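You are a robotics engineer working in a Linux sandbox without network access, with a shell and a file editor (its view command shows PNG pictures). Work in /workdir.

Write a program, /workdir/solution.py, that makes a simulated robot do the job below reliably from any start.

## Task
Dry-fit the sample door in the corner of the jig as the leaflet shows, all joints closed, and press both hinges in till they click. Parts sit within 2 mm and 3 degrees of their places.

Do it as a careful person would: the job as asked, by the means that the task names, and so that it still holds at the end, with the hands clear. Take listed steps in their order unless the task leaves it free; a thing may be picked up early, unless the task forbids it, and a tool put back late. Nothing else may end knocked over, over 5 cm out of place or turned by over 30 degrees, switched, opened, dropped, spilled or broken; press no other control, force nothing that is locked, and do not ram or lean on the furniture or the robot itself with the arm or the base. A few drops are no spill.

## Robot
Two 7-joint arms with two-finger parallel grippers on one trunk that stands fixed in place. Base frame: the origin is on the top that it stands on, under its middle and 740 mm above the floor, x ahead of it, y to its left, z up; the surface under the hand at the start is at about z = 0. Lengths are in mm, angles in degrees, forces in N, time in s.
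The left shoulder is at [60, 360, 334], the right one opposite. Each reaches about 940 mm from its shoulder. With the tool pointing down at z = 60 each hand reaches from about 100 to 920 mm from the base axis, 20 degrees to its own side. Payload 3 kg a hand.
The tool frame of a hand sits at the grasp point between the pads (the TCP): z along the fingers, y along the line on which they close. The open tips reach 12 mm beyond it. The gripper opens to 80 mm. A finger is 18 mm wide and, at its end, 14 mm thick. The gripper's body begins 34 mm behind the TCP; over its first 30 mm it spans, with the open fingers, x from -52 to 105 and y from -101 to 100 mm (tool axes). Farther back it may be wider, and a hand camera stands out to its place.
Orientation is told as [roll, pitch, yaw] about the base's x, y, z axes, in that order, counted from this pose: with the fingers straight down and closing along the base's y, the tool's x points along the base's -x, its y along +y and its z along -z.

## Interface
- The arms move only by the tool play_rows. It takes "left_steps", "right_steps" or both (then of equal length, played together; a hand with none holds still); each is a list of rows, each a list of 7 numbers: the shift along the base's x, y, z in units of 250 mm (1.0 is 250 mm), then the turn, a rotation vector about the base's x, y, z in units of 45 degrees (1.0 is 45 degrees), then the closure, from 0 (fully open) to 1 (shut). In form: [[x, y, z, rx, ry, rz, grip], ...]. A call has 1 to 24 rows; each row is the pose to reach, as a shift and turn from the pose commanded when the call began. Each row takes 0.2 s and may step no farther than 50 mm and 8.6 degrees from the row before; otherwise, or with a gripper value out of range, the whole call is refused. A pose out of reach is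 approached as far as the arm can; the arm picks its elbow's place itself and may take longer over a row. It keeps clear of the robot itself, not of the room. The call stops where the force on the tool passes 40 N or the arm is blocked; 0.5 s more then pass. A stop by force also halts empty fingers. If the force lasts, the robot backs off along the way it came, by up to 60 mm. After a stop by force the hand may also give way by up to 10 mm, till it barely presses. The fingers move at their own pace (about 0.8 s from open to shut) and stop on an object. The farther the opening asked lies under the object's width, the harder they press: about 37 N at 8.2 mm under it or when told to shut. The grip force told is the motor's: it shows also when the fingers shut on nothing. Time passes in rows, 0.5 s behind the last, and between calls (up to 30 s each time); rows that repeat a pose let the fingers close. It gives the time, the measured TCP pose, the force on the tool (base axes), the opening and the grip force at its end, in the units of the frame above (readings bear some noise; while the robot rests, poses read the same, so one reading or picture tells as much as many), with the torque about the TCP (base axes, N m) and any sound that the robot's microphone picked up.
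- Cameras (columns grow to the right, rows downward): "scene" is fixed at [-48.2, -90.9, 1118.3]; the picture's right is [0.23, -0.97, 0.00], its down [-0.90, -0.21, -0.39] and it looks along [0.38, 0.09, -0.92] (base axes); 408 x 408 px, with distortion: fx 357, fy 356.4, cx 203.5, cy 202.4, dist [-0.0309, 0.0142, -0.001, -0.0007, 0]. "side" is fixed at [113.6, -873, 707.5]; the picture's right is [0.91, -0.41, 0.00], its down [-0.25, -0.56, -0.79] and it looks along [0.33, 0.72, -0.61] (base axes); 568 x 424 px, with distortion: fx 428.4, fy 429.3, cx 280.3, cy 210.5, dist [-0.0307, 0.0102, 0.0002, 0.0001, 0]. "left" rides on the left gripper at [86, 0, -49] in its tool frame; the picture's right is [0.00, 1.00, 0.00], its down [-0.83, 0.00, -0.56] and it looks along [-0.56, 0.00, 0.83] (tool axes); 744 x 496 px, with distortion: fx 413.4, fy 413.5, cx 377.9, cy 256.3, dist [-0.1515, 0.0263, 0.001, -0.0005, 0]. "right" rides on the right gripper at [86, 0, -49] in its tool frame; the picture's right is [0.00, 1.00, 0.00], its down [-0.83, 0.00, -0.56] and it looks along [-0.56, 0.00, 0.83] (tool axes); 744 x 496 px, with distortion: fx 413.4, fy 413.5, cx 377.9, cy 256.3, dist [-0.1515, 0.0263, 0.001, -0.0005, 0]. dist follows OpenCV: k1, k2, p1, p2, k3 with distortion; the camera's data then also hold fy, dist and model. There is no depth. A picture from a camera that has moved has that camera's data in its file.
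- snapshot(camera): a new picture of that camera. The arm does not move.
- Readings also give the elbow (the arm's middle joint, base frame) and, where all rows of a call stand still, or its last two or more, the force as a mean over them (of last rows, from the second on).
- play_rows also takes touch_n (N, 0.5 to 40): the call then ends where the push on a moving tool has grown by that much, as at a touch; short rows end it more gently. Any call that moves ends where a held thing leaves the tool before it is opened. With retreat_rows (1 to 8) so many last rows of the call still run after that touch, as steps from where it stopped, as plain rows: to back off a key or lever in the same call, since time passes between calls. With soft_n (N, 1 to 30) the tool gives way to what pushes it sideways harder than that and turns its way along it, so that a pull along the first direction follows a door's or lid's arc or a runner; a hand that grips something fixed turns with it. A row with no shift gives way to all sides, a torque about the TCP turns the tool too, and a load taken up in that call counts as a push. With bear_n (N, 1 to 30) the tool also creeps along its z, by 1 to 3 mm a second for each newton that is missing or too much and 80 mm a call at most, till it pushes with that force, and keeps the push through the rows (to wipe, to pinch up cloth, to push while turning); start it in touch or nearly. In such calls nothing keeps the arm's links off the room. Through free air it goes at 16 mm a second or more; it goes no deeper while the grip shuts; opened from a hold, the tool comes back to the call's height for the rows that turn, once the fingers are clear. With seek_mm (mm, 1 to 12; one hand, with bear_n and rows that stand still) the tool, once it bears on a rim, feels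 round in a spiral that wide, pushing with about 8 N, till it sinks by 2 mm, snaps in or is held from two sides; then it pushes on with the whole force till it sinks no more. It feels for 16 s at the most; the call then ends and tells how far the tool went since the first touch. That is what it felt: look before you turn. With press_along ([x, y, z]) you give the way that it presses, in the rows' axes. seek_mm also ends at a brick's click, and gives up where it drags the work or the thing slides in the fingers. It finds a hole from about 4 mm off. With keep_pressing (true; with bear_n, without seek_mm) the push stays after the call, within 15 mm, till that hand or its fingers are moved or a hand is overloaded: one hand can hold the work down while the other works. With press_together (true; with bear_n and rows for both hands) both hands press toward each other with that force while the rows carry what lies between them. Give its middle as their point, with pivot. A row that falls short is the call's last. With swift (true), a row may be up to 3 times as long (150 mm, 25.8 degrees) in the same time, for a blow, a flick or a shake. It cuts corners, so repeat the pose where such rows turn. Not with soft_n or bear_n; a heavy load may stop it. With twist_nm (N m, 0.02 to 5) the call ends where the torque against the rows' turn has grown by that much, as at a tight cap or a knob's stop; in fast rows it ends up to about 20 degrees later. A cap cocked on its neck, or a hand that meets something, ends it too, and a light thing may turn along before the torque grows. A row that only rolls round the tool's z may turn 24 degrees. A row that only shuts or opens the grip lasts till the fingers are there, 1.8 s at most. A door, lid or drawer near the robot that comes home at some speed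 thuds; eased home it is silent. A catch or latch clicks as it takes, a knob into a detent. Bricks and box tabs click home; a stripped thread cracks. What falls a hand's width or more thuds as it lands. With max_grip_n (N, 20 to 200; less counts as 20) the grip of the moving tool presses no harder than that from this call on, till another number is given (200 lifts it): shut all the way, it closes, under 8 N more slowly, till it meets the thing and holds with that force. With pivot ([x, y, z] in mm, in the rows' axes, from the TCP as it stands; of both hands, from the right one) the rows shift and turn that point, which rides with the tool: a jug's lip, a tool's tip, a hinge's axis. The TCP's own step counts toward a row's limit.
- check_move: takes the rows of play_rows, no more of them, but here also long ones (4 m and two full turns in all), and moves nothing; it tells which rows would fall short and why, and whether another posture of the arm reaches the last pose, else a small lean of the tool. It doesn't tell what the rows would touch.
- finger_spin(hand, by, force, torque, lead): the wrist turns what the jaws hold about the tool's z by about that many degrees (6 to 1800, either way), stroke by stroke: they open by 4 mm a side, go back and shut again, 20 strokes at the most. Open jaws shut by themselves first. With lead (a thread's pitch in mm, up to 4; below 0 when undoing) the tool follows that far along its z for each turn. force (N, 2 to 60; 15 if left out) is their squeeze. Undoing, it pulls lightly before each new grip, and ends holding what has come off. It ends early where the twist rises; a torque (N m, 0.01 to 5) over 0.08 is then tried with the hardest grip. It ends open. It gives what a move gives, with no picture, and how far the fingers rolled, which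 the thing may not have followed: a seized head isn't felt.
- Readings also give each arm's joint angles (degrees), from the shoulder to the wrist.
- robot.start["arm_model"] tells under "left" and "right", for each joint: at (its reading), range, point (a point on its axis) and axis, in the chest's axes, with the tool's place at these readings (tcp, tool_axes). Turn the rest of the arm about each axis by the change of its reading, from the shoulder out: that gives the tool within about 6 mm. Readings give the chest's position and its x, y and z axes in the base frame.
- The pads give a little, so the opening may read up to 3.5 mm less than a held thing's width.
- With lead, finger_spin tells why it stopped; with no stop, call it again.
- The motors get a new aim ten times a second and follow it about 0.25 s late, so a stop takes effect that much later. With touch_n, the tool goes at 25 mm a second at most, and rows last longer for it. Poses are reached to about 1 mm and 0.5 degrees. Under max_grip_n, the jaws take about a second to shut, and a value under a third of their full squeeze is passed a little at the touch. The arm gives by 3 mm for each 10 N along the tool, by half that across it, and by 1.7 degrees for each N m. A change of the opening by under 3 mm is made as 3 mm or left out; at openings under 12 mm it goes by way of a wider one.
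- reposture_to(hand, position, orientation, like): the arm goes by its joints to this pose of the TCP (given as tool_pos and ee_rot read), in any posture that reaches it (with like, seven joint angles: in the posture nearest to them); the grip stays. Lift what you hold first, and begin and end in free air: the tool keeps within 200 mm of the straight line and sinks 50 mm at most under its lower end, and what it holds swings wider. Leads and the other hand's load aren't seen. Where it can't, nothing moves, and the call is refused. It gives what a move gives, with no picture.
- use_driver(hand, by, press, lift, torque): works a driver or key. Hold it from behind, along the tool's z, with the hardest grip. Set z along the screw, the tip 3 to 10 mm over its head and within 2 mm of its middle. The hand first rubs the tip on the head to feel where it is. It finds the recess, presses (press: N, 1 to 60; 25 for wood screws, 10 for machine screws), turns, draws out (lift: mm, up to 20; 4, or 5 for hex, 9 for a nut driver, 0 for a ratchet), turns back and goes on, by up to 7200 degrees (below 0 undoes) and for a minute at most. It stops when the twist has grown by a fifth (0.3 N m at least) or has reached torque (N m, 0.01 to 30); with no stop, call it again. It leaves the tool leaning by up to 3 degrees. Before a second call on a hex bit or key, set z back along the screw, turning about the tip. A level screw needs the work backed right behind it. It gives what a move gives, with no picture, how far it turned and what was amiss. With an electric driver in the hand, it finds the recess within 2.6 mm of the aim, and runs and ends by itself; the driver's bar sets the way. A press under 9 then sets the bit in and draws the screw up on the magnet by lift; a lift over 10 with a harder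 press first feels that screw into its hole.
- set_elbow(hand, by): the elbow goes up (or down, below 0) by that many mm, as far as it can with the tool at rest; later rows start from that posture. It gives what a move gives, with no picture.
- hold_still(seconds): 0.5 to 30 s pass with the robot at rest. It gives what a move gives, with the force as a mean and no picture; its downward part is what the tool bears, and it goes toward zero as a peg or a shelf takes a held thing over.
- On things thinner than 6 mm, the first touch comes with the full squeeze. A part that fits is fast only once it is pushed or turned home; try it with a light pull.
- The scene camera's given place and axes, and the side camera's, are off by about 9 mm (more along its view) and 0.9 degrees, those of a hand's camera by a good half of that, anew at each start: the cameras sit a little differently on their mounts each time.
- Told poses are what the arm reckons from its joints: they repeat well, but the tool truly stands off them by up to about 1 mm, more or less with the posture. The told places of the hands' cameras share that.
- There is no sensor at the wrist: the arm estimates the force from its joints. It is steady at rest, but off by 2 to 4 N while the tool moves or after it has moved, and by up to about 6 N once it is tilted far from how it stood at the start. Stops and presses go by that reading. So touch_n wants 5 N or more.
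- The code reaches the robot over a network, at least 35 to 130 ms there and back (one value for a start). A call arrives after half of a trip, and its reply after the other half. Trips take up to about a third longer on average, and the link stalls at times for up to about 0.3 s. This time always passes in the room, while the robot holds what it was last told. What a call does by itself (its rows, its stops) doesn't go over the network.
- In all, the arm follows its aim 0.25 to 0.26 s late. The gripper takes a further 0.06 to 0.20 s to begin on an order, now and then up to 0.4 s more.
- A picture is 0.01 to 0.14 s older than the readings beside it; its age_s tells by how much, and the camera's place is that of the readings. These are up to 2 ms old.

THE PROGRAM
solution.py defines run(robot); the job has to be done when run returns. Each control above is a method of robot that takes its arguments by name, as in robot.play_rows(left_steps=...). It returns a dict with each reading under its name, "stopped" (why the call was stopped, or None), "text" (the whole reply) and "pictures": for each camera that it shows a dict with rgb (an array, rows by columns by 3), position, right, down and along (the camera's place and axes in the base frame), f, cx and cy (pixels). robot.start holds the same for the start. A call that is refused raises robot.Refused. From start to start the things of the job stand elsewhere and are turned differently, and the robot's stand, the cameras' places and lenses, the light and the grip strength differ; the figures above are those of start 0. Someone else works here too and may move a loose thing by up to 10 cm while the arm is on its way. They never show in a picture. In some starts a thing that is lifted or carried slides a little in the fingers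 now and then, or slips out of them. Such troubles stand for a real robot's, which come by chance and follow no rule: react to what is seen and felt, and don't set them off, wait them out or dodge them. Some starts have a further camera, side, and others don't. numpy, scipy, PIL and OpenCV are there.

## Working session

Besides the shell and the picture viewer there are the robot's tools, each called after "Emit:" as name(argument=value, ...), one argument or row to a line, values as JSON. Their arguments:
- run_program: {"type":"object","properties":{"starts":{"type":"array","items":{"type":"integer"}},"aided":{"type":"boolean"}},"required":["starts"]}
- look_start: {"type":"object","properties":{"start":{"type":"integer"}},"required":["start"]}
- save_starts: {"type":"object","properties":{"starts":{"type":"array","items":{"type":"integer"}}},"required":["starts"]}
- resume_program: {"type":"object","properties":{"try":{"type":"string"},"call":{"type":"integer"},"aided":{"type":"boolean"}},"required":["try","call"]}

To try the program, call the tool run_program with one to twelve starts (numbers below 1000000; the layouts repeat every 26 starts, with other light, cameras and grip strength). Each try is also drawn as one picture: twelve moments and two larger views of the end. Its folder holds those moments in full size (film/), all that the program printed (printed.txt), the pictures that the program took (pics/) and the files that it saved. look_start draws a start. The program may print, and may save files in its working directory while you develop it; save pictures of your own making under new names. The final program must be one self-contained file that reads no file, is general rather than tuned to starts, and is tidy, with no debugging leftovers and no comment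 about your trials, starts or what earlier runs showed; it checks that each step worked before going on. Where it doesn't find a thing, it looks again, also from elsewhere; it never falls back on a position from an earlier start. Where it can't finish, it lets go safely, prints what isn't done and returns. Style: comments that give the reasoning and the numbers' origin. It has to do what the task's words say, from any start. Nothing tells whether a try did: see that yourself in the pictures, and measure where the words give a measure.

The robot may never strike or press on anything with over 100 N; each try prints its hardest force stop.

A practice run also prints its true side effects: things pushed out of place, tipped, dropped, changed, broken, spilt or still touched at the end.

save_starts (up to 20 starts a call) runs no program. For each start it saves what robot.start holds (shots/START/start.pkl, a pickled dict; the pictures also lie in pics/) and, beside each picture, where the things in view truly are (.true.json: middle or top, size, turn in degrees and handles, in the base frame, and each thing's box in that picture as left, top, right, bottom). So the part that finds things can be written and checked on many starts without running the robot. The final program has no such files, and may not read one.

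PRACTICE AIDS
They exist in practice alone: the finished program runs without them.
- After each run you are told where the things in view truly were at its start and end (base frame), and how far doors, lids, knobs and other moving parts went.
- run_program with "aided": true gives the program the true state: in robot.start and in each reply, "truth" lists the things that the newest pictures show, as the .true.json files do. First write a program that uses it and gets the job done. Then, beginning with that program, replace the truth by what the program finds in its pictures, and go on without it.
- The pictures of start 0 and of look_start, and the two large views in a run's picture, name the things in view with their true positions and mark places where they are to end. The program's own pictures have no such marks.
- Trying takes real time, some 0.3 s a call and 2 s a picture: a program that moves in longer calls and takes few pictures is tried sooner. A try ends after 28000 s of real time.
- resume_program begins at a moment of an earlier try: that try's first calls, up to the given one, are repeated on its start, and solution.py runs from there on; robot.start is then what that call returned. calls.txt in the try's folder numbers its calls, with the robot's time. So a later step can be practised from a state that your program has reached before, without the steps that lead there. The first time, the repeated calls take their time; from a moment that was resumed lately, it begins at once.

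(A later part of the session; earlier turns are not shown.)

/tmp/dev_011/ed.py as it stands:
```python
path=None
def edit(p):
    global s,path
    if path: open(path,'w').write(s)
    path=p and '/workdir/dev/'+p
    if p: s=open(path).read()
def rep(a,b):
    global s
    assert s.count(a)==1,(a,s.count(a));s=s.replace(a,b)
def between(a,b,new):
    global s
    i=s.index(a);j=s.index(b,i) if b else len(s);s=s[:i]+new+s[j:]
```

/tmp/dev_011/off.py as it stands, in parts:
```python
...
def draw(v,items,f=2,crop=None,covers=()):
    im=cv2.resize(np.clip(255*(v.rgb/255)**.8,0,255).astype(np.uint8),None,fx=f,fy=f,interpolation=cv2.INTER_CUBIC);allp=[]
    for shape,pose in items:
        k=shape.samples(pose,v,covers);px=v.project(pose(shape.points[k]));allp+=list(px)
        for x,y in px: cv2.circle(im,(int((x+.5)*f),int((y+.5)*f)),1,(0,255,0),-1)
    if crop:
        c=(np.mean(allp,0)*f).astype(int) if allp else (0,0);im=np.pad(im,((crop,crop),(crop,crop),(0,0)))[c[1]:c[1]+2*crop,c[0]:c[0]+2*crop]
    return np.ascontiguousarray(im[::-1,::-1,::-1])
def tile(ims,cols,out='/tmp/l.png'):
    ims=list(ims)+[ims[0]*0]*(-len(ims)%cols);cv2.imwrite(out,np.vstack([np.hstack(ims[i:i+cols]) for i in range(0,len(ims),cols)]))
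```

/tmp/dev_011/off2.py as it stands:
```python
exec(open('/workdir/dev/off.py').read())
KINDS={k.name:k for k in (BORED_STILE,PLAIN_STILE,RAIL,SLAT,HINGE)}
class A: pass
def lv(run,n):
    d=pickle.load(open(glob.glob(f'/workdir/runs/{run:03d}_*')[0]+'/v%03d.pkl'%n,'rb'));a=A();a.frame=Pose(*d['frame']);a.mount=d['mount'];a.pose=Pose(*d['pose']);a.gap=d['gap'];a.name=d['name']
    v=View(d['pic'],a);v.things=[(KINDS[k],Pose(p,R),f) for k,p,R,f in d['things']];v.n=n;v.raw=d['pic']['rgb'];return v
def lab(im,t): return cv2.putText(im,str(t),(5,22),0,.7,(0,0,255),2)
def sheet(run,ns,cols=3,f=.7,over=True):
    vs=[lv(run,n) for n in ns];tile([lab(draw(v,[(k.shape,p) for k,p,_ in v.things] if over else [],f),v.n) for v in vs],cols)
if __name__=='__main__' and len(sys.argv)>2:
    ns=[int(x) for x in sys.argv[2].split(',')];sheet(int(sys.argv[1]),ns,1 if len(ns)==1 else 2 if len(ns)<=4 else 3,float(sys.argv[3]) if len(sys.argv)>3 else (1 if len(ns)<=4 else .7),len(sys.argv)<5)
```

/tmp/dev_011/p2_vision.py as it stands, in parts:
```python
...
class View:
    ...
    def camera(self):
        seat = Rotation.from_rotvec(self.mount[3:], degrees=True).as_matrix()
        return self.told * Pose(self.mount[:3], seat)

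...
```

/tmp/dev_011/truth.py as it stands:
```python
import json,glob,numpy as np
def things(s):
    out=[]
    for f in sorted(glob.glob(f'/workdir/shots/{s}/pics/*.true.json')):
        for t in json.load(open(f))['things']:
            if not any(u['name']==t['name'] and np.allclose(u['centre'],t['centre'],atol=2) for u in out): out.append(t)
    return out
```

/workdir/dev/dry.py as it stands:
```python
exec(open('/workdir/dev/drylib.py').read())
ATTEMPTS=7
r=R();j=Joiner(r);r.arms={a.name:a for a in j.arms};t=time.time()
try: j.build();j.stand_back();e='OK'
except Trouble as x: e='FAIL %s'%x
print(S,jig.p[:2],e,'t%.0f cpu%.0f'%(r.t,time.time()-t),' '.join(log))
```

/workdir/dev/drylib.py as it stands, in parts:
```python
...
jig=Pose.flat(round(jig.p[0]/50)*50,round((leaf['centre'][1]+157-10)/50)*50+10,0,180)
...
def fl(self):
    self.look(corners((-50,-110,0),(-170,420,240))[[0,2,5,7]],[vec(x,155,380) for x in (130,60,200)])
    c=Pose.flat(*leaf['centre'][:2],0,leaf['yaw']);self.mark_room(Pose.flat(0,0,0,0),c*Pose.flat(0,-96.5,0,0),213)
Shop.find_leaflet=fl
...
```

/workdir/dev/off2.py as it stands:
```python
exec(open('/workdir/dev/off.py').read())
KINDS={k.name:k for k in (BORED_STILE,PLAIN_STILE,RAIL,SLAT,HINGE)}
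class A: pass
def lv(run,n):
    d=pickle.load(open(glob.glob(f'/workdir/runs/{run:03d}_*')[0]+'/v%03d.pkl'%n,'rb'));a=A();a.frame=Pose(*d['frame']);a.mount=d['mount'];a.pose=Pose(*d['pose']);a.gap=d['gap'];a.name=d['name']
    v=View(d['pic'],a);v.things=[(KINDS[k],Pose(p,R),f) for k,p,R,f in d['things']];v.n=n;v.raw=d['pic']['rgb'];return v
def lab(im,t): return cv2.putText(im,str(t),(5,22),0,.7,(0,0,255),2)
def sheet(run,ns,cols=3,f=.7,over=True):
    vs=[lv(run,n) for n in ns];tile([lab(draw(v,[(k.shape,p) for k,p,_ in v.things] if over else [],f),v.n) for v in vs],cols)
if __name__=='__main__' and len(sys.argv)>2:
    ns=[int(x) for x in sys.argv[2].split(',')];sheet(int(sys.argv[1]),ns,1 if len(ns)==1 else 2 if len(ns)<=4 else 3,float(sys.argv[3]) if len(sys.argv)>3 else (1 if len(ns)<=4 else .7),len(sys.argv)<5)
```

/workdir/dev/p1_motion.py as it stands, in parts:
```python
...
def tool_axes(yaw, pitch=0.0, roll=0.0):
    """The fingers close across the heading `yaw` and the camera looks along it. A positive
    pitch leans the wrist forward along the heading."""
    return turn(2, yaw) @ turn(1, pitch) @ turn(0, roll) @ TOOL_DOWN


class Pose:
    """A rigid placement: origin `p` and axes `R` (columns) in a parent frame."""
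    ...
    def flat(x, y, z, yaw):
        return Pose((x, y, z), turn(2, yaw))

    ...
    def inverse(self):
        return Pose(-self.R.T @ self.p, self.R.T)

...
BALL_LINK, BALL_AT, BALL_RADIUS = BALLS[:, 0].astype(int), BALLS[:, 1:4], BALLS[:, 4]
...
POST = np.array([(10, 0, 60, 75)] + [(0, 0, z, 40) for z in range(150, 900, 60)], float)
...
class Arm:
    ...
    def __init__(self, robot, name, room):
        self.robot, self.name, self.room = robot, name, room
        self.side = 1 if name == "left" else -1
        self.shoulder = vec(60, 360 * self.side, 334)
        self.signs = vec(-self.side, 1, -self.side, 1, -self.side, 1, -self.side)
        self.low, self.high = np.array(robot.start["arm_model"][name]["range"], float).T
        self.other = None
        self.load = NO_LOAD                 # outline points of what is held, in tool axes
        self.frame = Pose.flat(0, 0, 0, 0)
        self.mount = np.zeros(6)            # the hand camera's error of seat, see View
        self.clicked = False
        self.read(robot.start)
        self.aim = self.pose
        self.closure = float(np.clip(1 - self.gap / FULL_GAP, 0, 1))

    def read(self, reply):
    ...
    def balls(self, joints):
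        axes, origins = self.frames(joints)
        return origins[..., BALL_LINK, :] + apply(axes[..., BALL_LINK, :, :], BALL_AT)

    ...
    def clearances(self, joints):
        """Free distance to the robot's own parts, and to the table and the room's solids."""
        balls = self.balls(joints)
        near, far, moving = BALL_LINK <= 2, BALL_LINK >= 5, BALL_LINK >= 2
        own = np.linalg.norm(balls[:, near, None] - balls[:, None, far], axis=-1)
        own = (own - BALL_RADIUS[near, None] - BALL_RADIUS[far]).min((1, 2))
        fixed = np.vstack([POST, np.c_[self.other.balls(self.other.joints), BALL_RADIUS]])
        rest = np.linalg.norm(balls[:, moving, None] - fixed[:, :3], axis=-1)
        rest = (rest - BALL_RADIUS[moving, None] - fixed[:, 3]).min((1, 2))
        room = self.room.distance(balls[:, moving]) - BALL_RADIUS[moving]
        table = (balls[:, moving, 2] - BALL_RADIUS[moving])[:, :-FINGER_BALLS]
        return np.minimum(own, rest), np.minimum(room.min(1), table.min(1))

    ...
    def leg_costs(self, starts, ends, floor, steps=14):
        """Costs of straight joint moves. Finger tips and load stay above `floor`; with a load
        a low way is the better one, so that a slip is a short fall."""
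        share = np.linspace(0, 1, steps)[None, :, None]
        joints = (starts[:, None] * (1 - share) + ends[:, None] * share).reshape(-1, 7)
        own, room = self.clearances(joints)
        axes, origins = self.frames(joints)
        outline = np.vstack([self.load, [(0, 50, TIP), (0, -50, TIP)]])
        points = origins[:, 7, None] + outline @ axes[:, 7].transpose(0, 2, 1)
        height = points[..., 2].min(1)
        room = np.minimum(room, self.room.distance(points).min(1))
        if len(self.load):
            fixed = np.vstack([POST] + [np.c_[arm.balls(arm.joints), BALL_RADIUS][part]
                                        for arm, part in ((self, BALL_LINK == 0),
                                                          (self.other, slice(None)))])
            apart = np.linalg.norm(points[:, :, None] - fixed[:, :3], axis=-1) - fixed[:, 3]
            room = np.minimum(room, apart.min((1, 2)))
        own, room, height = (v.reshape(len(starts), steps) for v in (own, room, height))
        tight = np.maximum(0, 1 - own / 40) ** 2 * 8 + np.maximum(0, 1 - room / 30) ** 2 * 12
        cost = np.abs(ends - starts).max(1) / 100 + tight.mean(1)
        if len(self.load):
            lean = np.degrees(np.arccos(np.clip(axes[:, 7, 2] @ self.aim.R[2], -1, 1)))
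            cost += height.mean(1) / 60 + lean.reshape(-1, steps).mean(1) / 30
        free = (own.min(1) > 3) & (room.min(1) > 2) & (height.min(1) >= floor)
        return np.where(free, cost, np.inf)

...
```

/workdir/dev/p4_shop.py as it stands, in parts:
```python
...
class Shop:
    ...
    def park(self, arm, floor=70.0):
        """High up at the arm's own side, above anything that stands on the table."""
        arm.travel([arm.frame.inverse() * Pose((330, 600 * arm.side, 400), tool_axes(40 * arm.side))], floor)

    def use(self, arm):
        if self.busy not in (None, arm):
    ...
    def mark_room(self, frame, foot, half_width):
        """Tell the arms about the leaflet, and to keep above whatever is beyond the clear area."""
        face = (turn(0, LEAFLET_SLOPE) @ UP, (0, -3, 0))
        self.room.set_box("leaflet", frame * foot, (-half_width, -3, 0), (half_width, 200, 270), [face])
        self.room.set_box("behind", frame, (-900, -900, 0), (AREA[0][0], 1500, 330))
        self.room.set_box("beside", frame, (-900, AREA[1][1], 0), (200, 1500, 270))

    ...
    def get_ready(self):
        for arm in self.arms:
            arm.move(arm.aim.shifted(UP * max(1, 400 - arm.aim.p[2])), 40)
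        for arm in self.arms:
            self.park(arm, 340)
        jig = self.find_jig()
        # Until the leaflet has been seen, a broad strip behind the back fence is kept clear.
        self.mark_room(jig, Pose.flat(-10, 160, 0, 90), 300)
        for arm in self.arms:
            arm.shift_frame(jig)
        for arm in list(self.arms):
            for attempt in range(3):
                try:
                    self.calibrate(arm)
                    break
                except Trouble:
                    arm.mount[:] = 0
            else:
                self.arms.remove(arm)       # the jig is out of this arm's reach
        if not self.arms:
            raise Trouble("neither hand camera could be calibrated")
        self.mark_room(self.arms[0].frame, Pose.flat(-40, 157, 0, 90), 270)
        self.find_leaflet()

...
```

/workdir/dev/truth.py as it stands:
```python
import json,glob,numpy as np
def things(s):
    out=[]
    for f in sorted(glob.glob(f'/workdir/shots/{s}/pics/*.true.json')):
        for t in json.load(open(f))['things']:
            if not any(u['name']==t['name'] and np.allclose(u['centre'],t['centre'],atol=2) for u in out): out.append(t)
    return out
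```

```bash
cd /workdir; export OMP_NUM_THREADS=1 OPENBLAS_NUM_THREADS=1; cat > /tmp/e.py <<'EOF'
exec(open('/workdir/dev/ed.py').read())
edit('p1_motion.py')
rep("        self.aim = self.pose\n        self.closure","        self.aim = self.pose\n        self.parked = self.joints           # where this arm waits while the other one moves\n        self.closure")
rep("self.other.balls(self.other.joints)","self.other.balls(self.other.parked)")
rep('''            fixed = np.vstack([POST] + [np.c_[arm.balls(arm.joints), BALL_RADIUS][part]
                                        for arm, part in ((self, BALL_LINK == 0),
                                                          (self.other, slice(None)))])
''','''            fixed = np.vstack([POST, np.c_[self.balls(self.joints), BALL_RADIUS][BALL_LINK == 0],
                               np.c_[self.other.balls(self.other.parked), BALL_RADIUS]])
''')
rep('''        free = (own.min(1) > 3) & (room.min(1) > 2) & (height.min(1) >= floor)
''','''        # The balls are generous, so a move may begin inside one; it must not get any deeper.
        free = (own.min(1) > 3) & (room.min(1) >= np.minimum(2, room[:, 0])) & (height.min(1) >= floor)
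''')
edit('p4_shop.py')
rep("tool_axes(40 * arm.side))], floor)\n","tool_axes(40 * arm.side))], floor)\n        arm.parked = arm.joints\n")
rep("arm.aim.p[2])), 40)\n","arm.aim.p[2])), 40)\n            arm.parked = arm.joints\n")
edit('drylib.py')
rep("self.mark_room(Pose.flat(0,0,0,0),c*","self.mark_room(jig,jig.inverse()*c*")
edit(None)
EOF
python3 /tmp/e.py; seq 0 25 | xargs -P2 -I{} sh -c 'python3 dev/dry.py {} > /tmp/dry_{}.txt 2>&1'; for i in $(seq 0 25); do cut -c1-330 /tmp/dry_$i.txt | grep -v get_ready | uniq | tail -3; done
```

```text
0 [500. 110.] OK t765 cpu12 lay:r2 sli:r3 lay:l2 sli:l1 lay:r1 pus:r0 lay:r4 pus:r0 lay:r6 pus:r0 lay:r10 pus:l0 lay:l10 sli:l1 lay:l5 sli:l1 sta:r4 sta:r2 pre:l3 sta:r9 sta:l3 pre:r3
1 [500. 110.] OK t741 cpu12 lay:r3 sli:r4 lay:l1 sli:l1 lay:r4 pus:r0 lay:l1 pus:l1 lay:l2 pus:l0 lay:l7 pus:l0 lay:l6 sli:l1 lay:l6 sli:l1 sta:r1 sta:r2 pre:l3 sta:r3 sta:l3 pre:r3
2 [500. 160.] OK t758 cpu11 lay:r1 sli:r1 lay:l1 sli:l3 lay:r1 pus:r1 lay:r4 pus:r0 lay:l1 pus:l0 lay:l3 pus:l0 lay:l6 sli:l1 lay:r1 sli:r1 sta:r4 sta:l2 pre:l1 sta:r12 sta:l2 pre:r2
3 [500. 310.] FAIL a hinge could not be pressed in t718 cpu22 cal:l20 lay:l13 sli:l3 lay:l6 sli:r1 lay:l2 pus:r0 lay:l1 pus:r0 lay:r5 pus:r0 lay:l6 pus:r0 lay:l6 sli:l1 lay:l8 sli:r1 sta:r1 sta:l2 pre:l5 stage:NONE stage:NONE stage:NONE stage:NONE stage:NONE stage:NONE stage:NONE stage:NONE stage:NONE stage:NONE stage:NONE stage
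   !! jump left [328.8 107.6 102.6] go
4 [500. 260.] OK t752 cpu11 cal:l11 lay:l6 sli:l1 lay:l5 sli:r1 lay:r1 pus:l0 lay:l1 pus:l1 lay:l1 pus:r0 lay:l13 pus:r0 lay:l10 sli:l1 lay:l6 sli:r1 sta:r5 sta:l4 pre:l1 sta:r2 sta:l2 pre:l1
5 [500. 160.] OK t775 cpu10 lay:r2 sli:r3 lay:l1 sli:l3 lay:r1 pus:r0 lay:r4 pus:r0 lay:l1 pus:l0 lay:l5 pus:l0 lay:l6 sli:l1 lay:l5 sli:l1 sta:r1 sta:l2 pre:l1 sta:r10 sta:l2 pre:r2
   !! jump left [328.8 107.6 102.6] go
   !! jump left [292.3   92.6  104.21] go
6 [500. 260.] OK t768 cpu12 cal:l11 lay:l5 sli:l1 lay:l5 sli:r1 lay:r1 pus:l0 lay:l1 pus:l1 lay:l1 pus:r1 lay:l4 pus:r0 lay:l6 sli:l1 lay:l9 sli:r1 sta:r1 sta:l4 pre:l1 sta:r3 sta:l2 pre:l1
   !! jump left [328.8 107.6 102.6] go
   !! jump left [292.3   92.6  104.21] go
7 [500. 260.] OK t746 cpu12 cal:l11 lay:l6 sli:l1 lay:l5 sli:r1 lay:l2 pus:l0 lay:l1 pus:l1 lay:l1 pus:r0 lay:l10 pus:r0 lay:l5 sli:l1 lay:l6 sli:r1 sta:r1 sta:l2 pre:l1 sta:r3 sta:l2 pre:l1
   !! jump left [328.8 107.6 102.6] go
8 [500. 260.] FAIL a hinge could not be pressed in t675 cpu19 cal:l11 lay:l5 sli:l1 lay:l5 sli:r1 lay:r1 pus:l0 lay:l1 pus:l1 lay:l1 pus:r0 lay:r24 pus:r1 lay:l6 sli:l1 lay:l6 sli:r1 sta:r4 sta:l4 pre:l1 stage:NONE stage:NONE stage:NONE stage:NONE stage:NONE stage:NONE stage:NONE stage:NONE stage:NONE stage:NONE stage:NONE stage
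9 [450. 260.] OK t786 cpu14 cal:l14 lay:l7 sli:l1 lay:l6 sli:r1 lay:l1 pus:r1 lay:l1 pus:r1 lay:r6 pus:r0 lay:l7 pus:r1 lay:l6 sli:l1 lay:l13 sli:r2 sta:r1 sta:l4 pre:l5 sta:r4 sta:l2 pre:l3
10 [500. 210.] OK t734 cpu13 lay:l1 sli:l1 lay:l5 sli:r1 lay:l1 pus:l0 lay:l1 pus:l0 lay:l2 pus:l1 lay:l6 pus:r1 lay:l11 sli:l1 lay:l7 sli:r1 sta:r5 sta:r3 pre:l1 sta:r9 sta:l2 pre:l1
   !! jump left [328.8 107.6 102.6] go
   !! jump left [292.3   92.6  104.21] go
11 [500. 260.] OK t776 cpu13 cal:l11 lay:l6 sli:l1 lay:l7 sli:r1 lay:r1 pus:l0 lay:l1 pus:l1 lay:l1 pus:r0 lay:l4 pus:r0 lay:l6 sli:l1 lay:l12 sli:r1 sta:r6 sta:l4 pre:l1 sta:r2 sta:l2 pre:l1
12 [500. 160.] OK t768 cpu11 lay:r1 sli:r1 lay:l1 sli:l3 lay:r5 pus:r1 lay:l1 pus:l0 lay:l1 pus:l0 lay:l8 pus:l1 lay:l6 sli:l1 lay:l5 sli:l1 sta:r1 sta:l2 pre:l1 sta:r11 sta:l2 pre:r2
   !! jump left [292.3  72.6 102.6] go
13 [500. 210.] OK t728 cpu11 lay:l6 sli:l2 lay:l4 sli:r1 lay:r3 pus:r1 lay:l1 pus:l0 lay:l1 pus:l1 lay:l1 pus:r1 lay:l6 sli:l1 lay:l4 sli:r1 sta:r1 sta:r3 pre:l1 sta:r6 sta:l2 pre:l1
   !! jump left [328.8 107.6 102.6] go
14 [500. 260.] OK t759 cpu14 cal:l11 lay:l6 sli:l1 lay:l5 sli:r1 lay:r6 pus:l0 lay:l1 pus:l1 lay:l1 pus:r0 lay:l4 pus:r0 loo:l16 lay:l19 sli:l1 lay:l6 sli:r1 sta:r5 sta:l4 pre:l1 sta:r7 sta:l2 pre:l1
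15 [450. 210.] OK t765 cpu15 cal:l12 lay:r2 sli:r2 lay:l6 sli:r1 lay:r4 pus:r0 lay:l1 pus:r0 lay:l1 pus:r0 lay:l8 pus:r2 lay:l10 sli:l1 lay:l8 sli:r7 sta:r4 sta:r4 pre:l3 sta:r2 sta:l2 pre:l1
   !! jump left [328.8 107.6 102.6] go
16 [500. 260.] OK t769 cpu13 cal:l11 lay:l6 sli:l1 lay:l5 sli:r1 lay:r2 pus:l0 lay:l1 pus:l1 lay:l1 pus:r0 lay:l4 pus:r0 lay:l6 sli:l1 lay:l6 sli:r1 sta:r1 sta:l4 pre:l1 sta:r7 sta:l2 pre:l1
   !! jump left [328.8 107.6 102.6] go
   !! jump left [292.3   92.6  104.21] go
17 [500. 260.] OK t742 cpu11 cal:l11 lay:l6 sli:l2 lay:l5 sli:r1 lay:r4 pus:l0 lay:l1 pus:l1 lay:l1 pus:r0 lay:l5 pus:r0 lay:l5 sli:l1 lay:l6 sli:r1 sta:r1 sta:l2 pre:l1 sta:l20 sta:l1 pre:l1
18 [450. 160.] FAIL a hinge could not be pressed in t670 cpu18 lay:r1 sli:r1 lay:l4 sli:r1 lay:r1 pus:r0 lay:l1 pus:l0 lay:l2 pus:l0 lay:l17 pus:l3 lay:l6 sli:l0 lay:l14 sli:l12 sta:r1 sta:l2 pre:l1 stage:NONE stage:NONE stage:NONE stage:NONE stage:NONE stage:NONE stage:NONE stage:NONE stage:NONE stage:NONE stage:NONE stage:NONE
19 [500. 160.] OK t789 cpu10 lay:r1 sli:r1 lay:l1 sli:l3 lay:r1 pus:r0 lay:l1 pus:l0 lay:r6 pus:r0 lay:r11 pus:r0 lay:l10 sli:l1 lay:l3 sli:l1 sta:r5 sta:l2 pre:l1 sta:r8 sta:l2 pre:r2
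20 [450. 260.] OK t796 cpu14 cal:l14 lay:l6 sli:l1 lay:l7 sli:r1 lay:l2 pus:r0 lay:l1 pus:r0 lay:l4 pus:r0 lay:l9 pus:r1 lay:l6 sli:l1 lay:l14 sli:r2 sta:r1 sta:l4 pre:l5 sta:r16 sta:l2 pre:l3
   !! jump left [328.8 107.6 102.6] go
21 [500. 260.] OK t698 cpu11 cal:l11 lay:l7 sli:l1 lay:l5 sli:r1 lay:r5 pus:l0 lay:l1 pus:l1 lay:l1 pus:r0 lay:l11 pus:r0 lay:l6 sli:l1 lay:l11 sli:r1 sta:r2 sta:l3 pre:l1 pre:r1
   !! jump left [328.8 107.6 102.6] go
   !! jump left [292.3   92.6  104.21] go
22 [500. 260.] OK t776 cpu15 cal:l11 lay:l12 sli:l2 lay:l5 sli:r1 lay:r4 pus:l0 lay:l1 pus:l1 lay:l1 pus:r0 lay:l6 pus:r0 lay:l6 sli:l1 lay:l6 sli:r1 sta:r1 sta:l4 pre:l1 sta:r4 sta:l2 pre:l1
23 [500. 660.] OK t791 cpu14 calibrate:NONE cal:l10 calibrate:NONE calibrate:NONE calibrate:NONE calibrate:NONE calibrate:NONE <the right camera could not be calibrated> calibrate:NONE calibrate:NONE calibrate:NONE calibrate:NONE calibrate:NONE <the right camera could not be calibrated> calibrate:NONE calibrate:NONE calibrate:NO
24 [500. 160.] OK t769 cpu10 lay:r2 sli:r2 lay:l1 sli:l3 lay:r1 pus:r0 lay:r4 pus:r0 lay:l1 pus:l0 lay:r8 pus:r1 lay:l6 sli:l1 lay:r1 sli:r1 sta:r3 sta:r2 pre:l2 sta:r11 sta:l2 pre:r2
   !! jump left [328.8 107.6 102.6] go
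25 [500. 260.] OK t766 cpu13 cal:l11 lay:l6 sli:l1 lay:l5 sli:r1 lay:r2 pus:l0 lay:l1 pus:l1 lay:l1 pus:r0 lay:l13 pus:r0 lay:l5 sli:l1 lay:l6 sli:r1 sta:r1 sta:l4 pre:l1 sta:r9 sta:l2 pre:l1
```

```bash
cd /workdir; cat > /tmp/a.py <<'EOF'
exec(open('/workdir/dev/off2.py').read());exec(open('/workdir/dev/truth.py').read())
seen=set()
for S in range(26):
    T=things(S);leaf=[t for t in T if t['name']=='leaflet'][0]
    for t in T:
        if t['centre'][0]>720 and t['name'] not in seen:
            seen.add(t['name']);print(S,t['name'],t['centre'],t['size'],t['foot_top_z'])
ims=[]
for n in (18,19,20,21):
    try:
        v=lv(11,n);print(n,v.arm.name,v.camera.p);ims.append(lab(draw(v,[],.75),n))
    except Exception as e: print(e)
sides=[S for S in range(26) if os.path.exists(f'/workdir/shots/{S}/pics/000_side.png')];print(sides)
for S in (0,8,18,3,14,23,17):
    if S in sides and len(ims)<6: ims.append(lab(cv2.resize(cv2.imread(f'/workdir/shots/{S}/pics/000_side.png'),ims[0].shape[1::-1]),'side %d'%S))
tile(ims,3)
EOF
python3 /tmp/a.py
```

```text
Traceback (most recent call last):
  File "/tmp/a.py", line 7, in <module>
    seen.add(t['name']);print(S,t['name'],t['centre'],t['size'],t['foot_top_z'])
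                                                      ~^^^^^^^^
KeyError: 'size'
```

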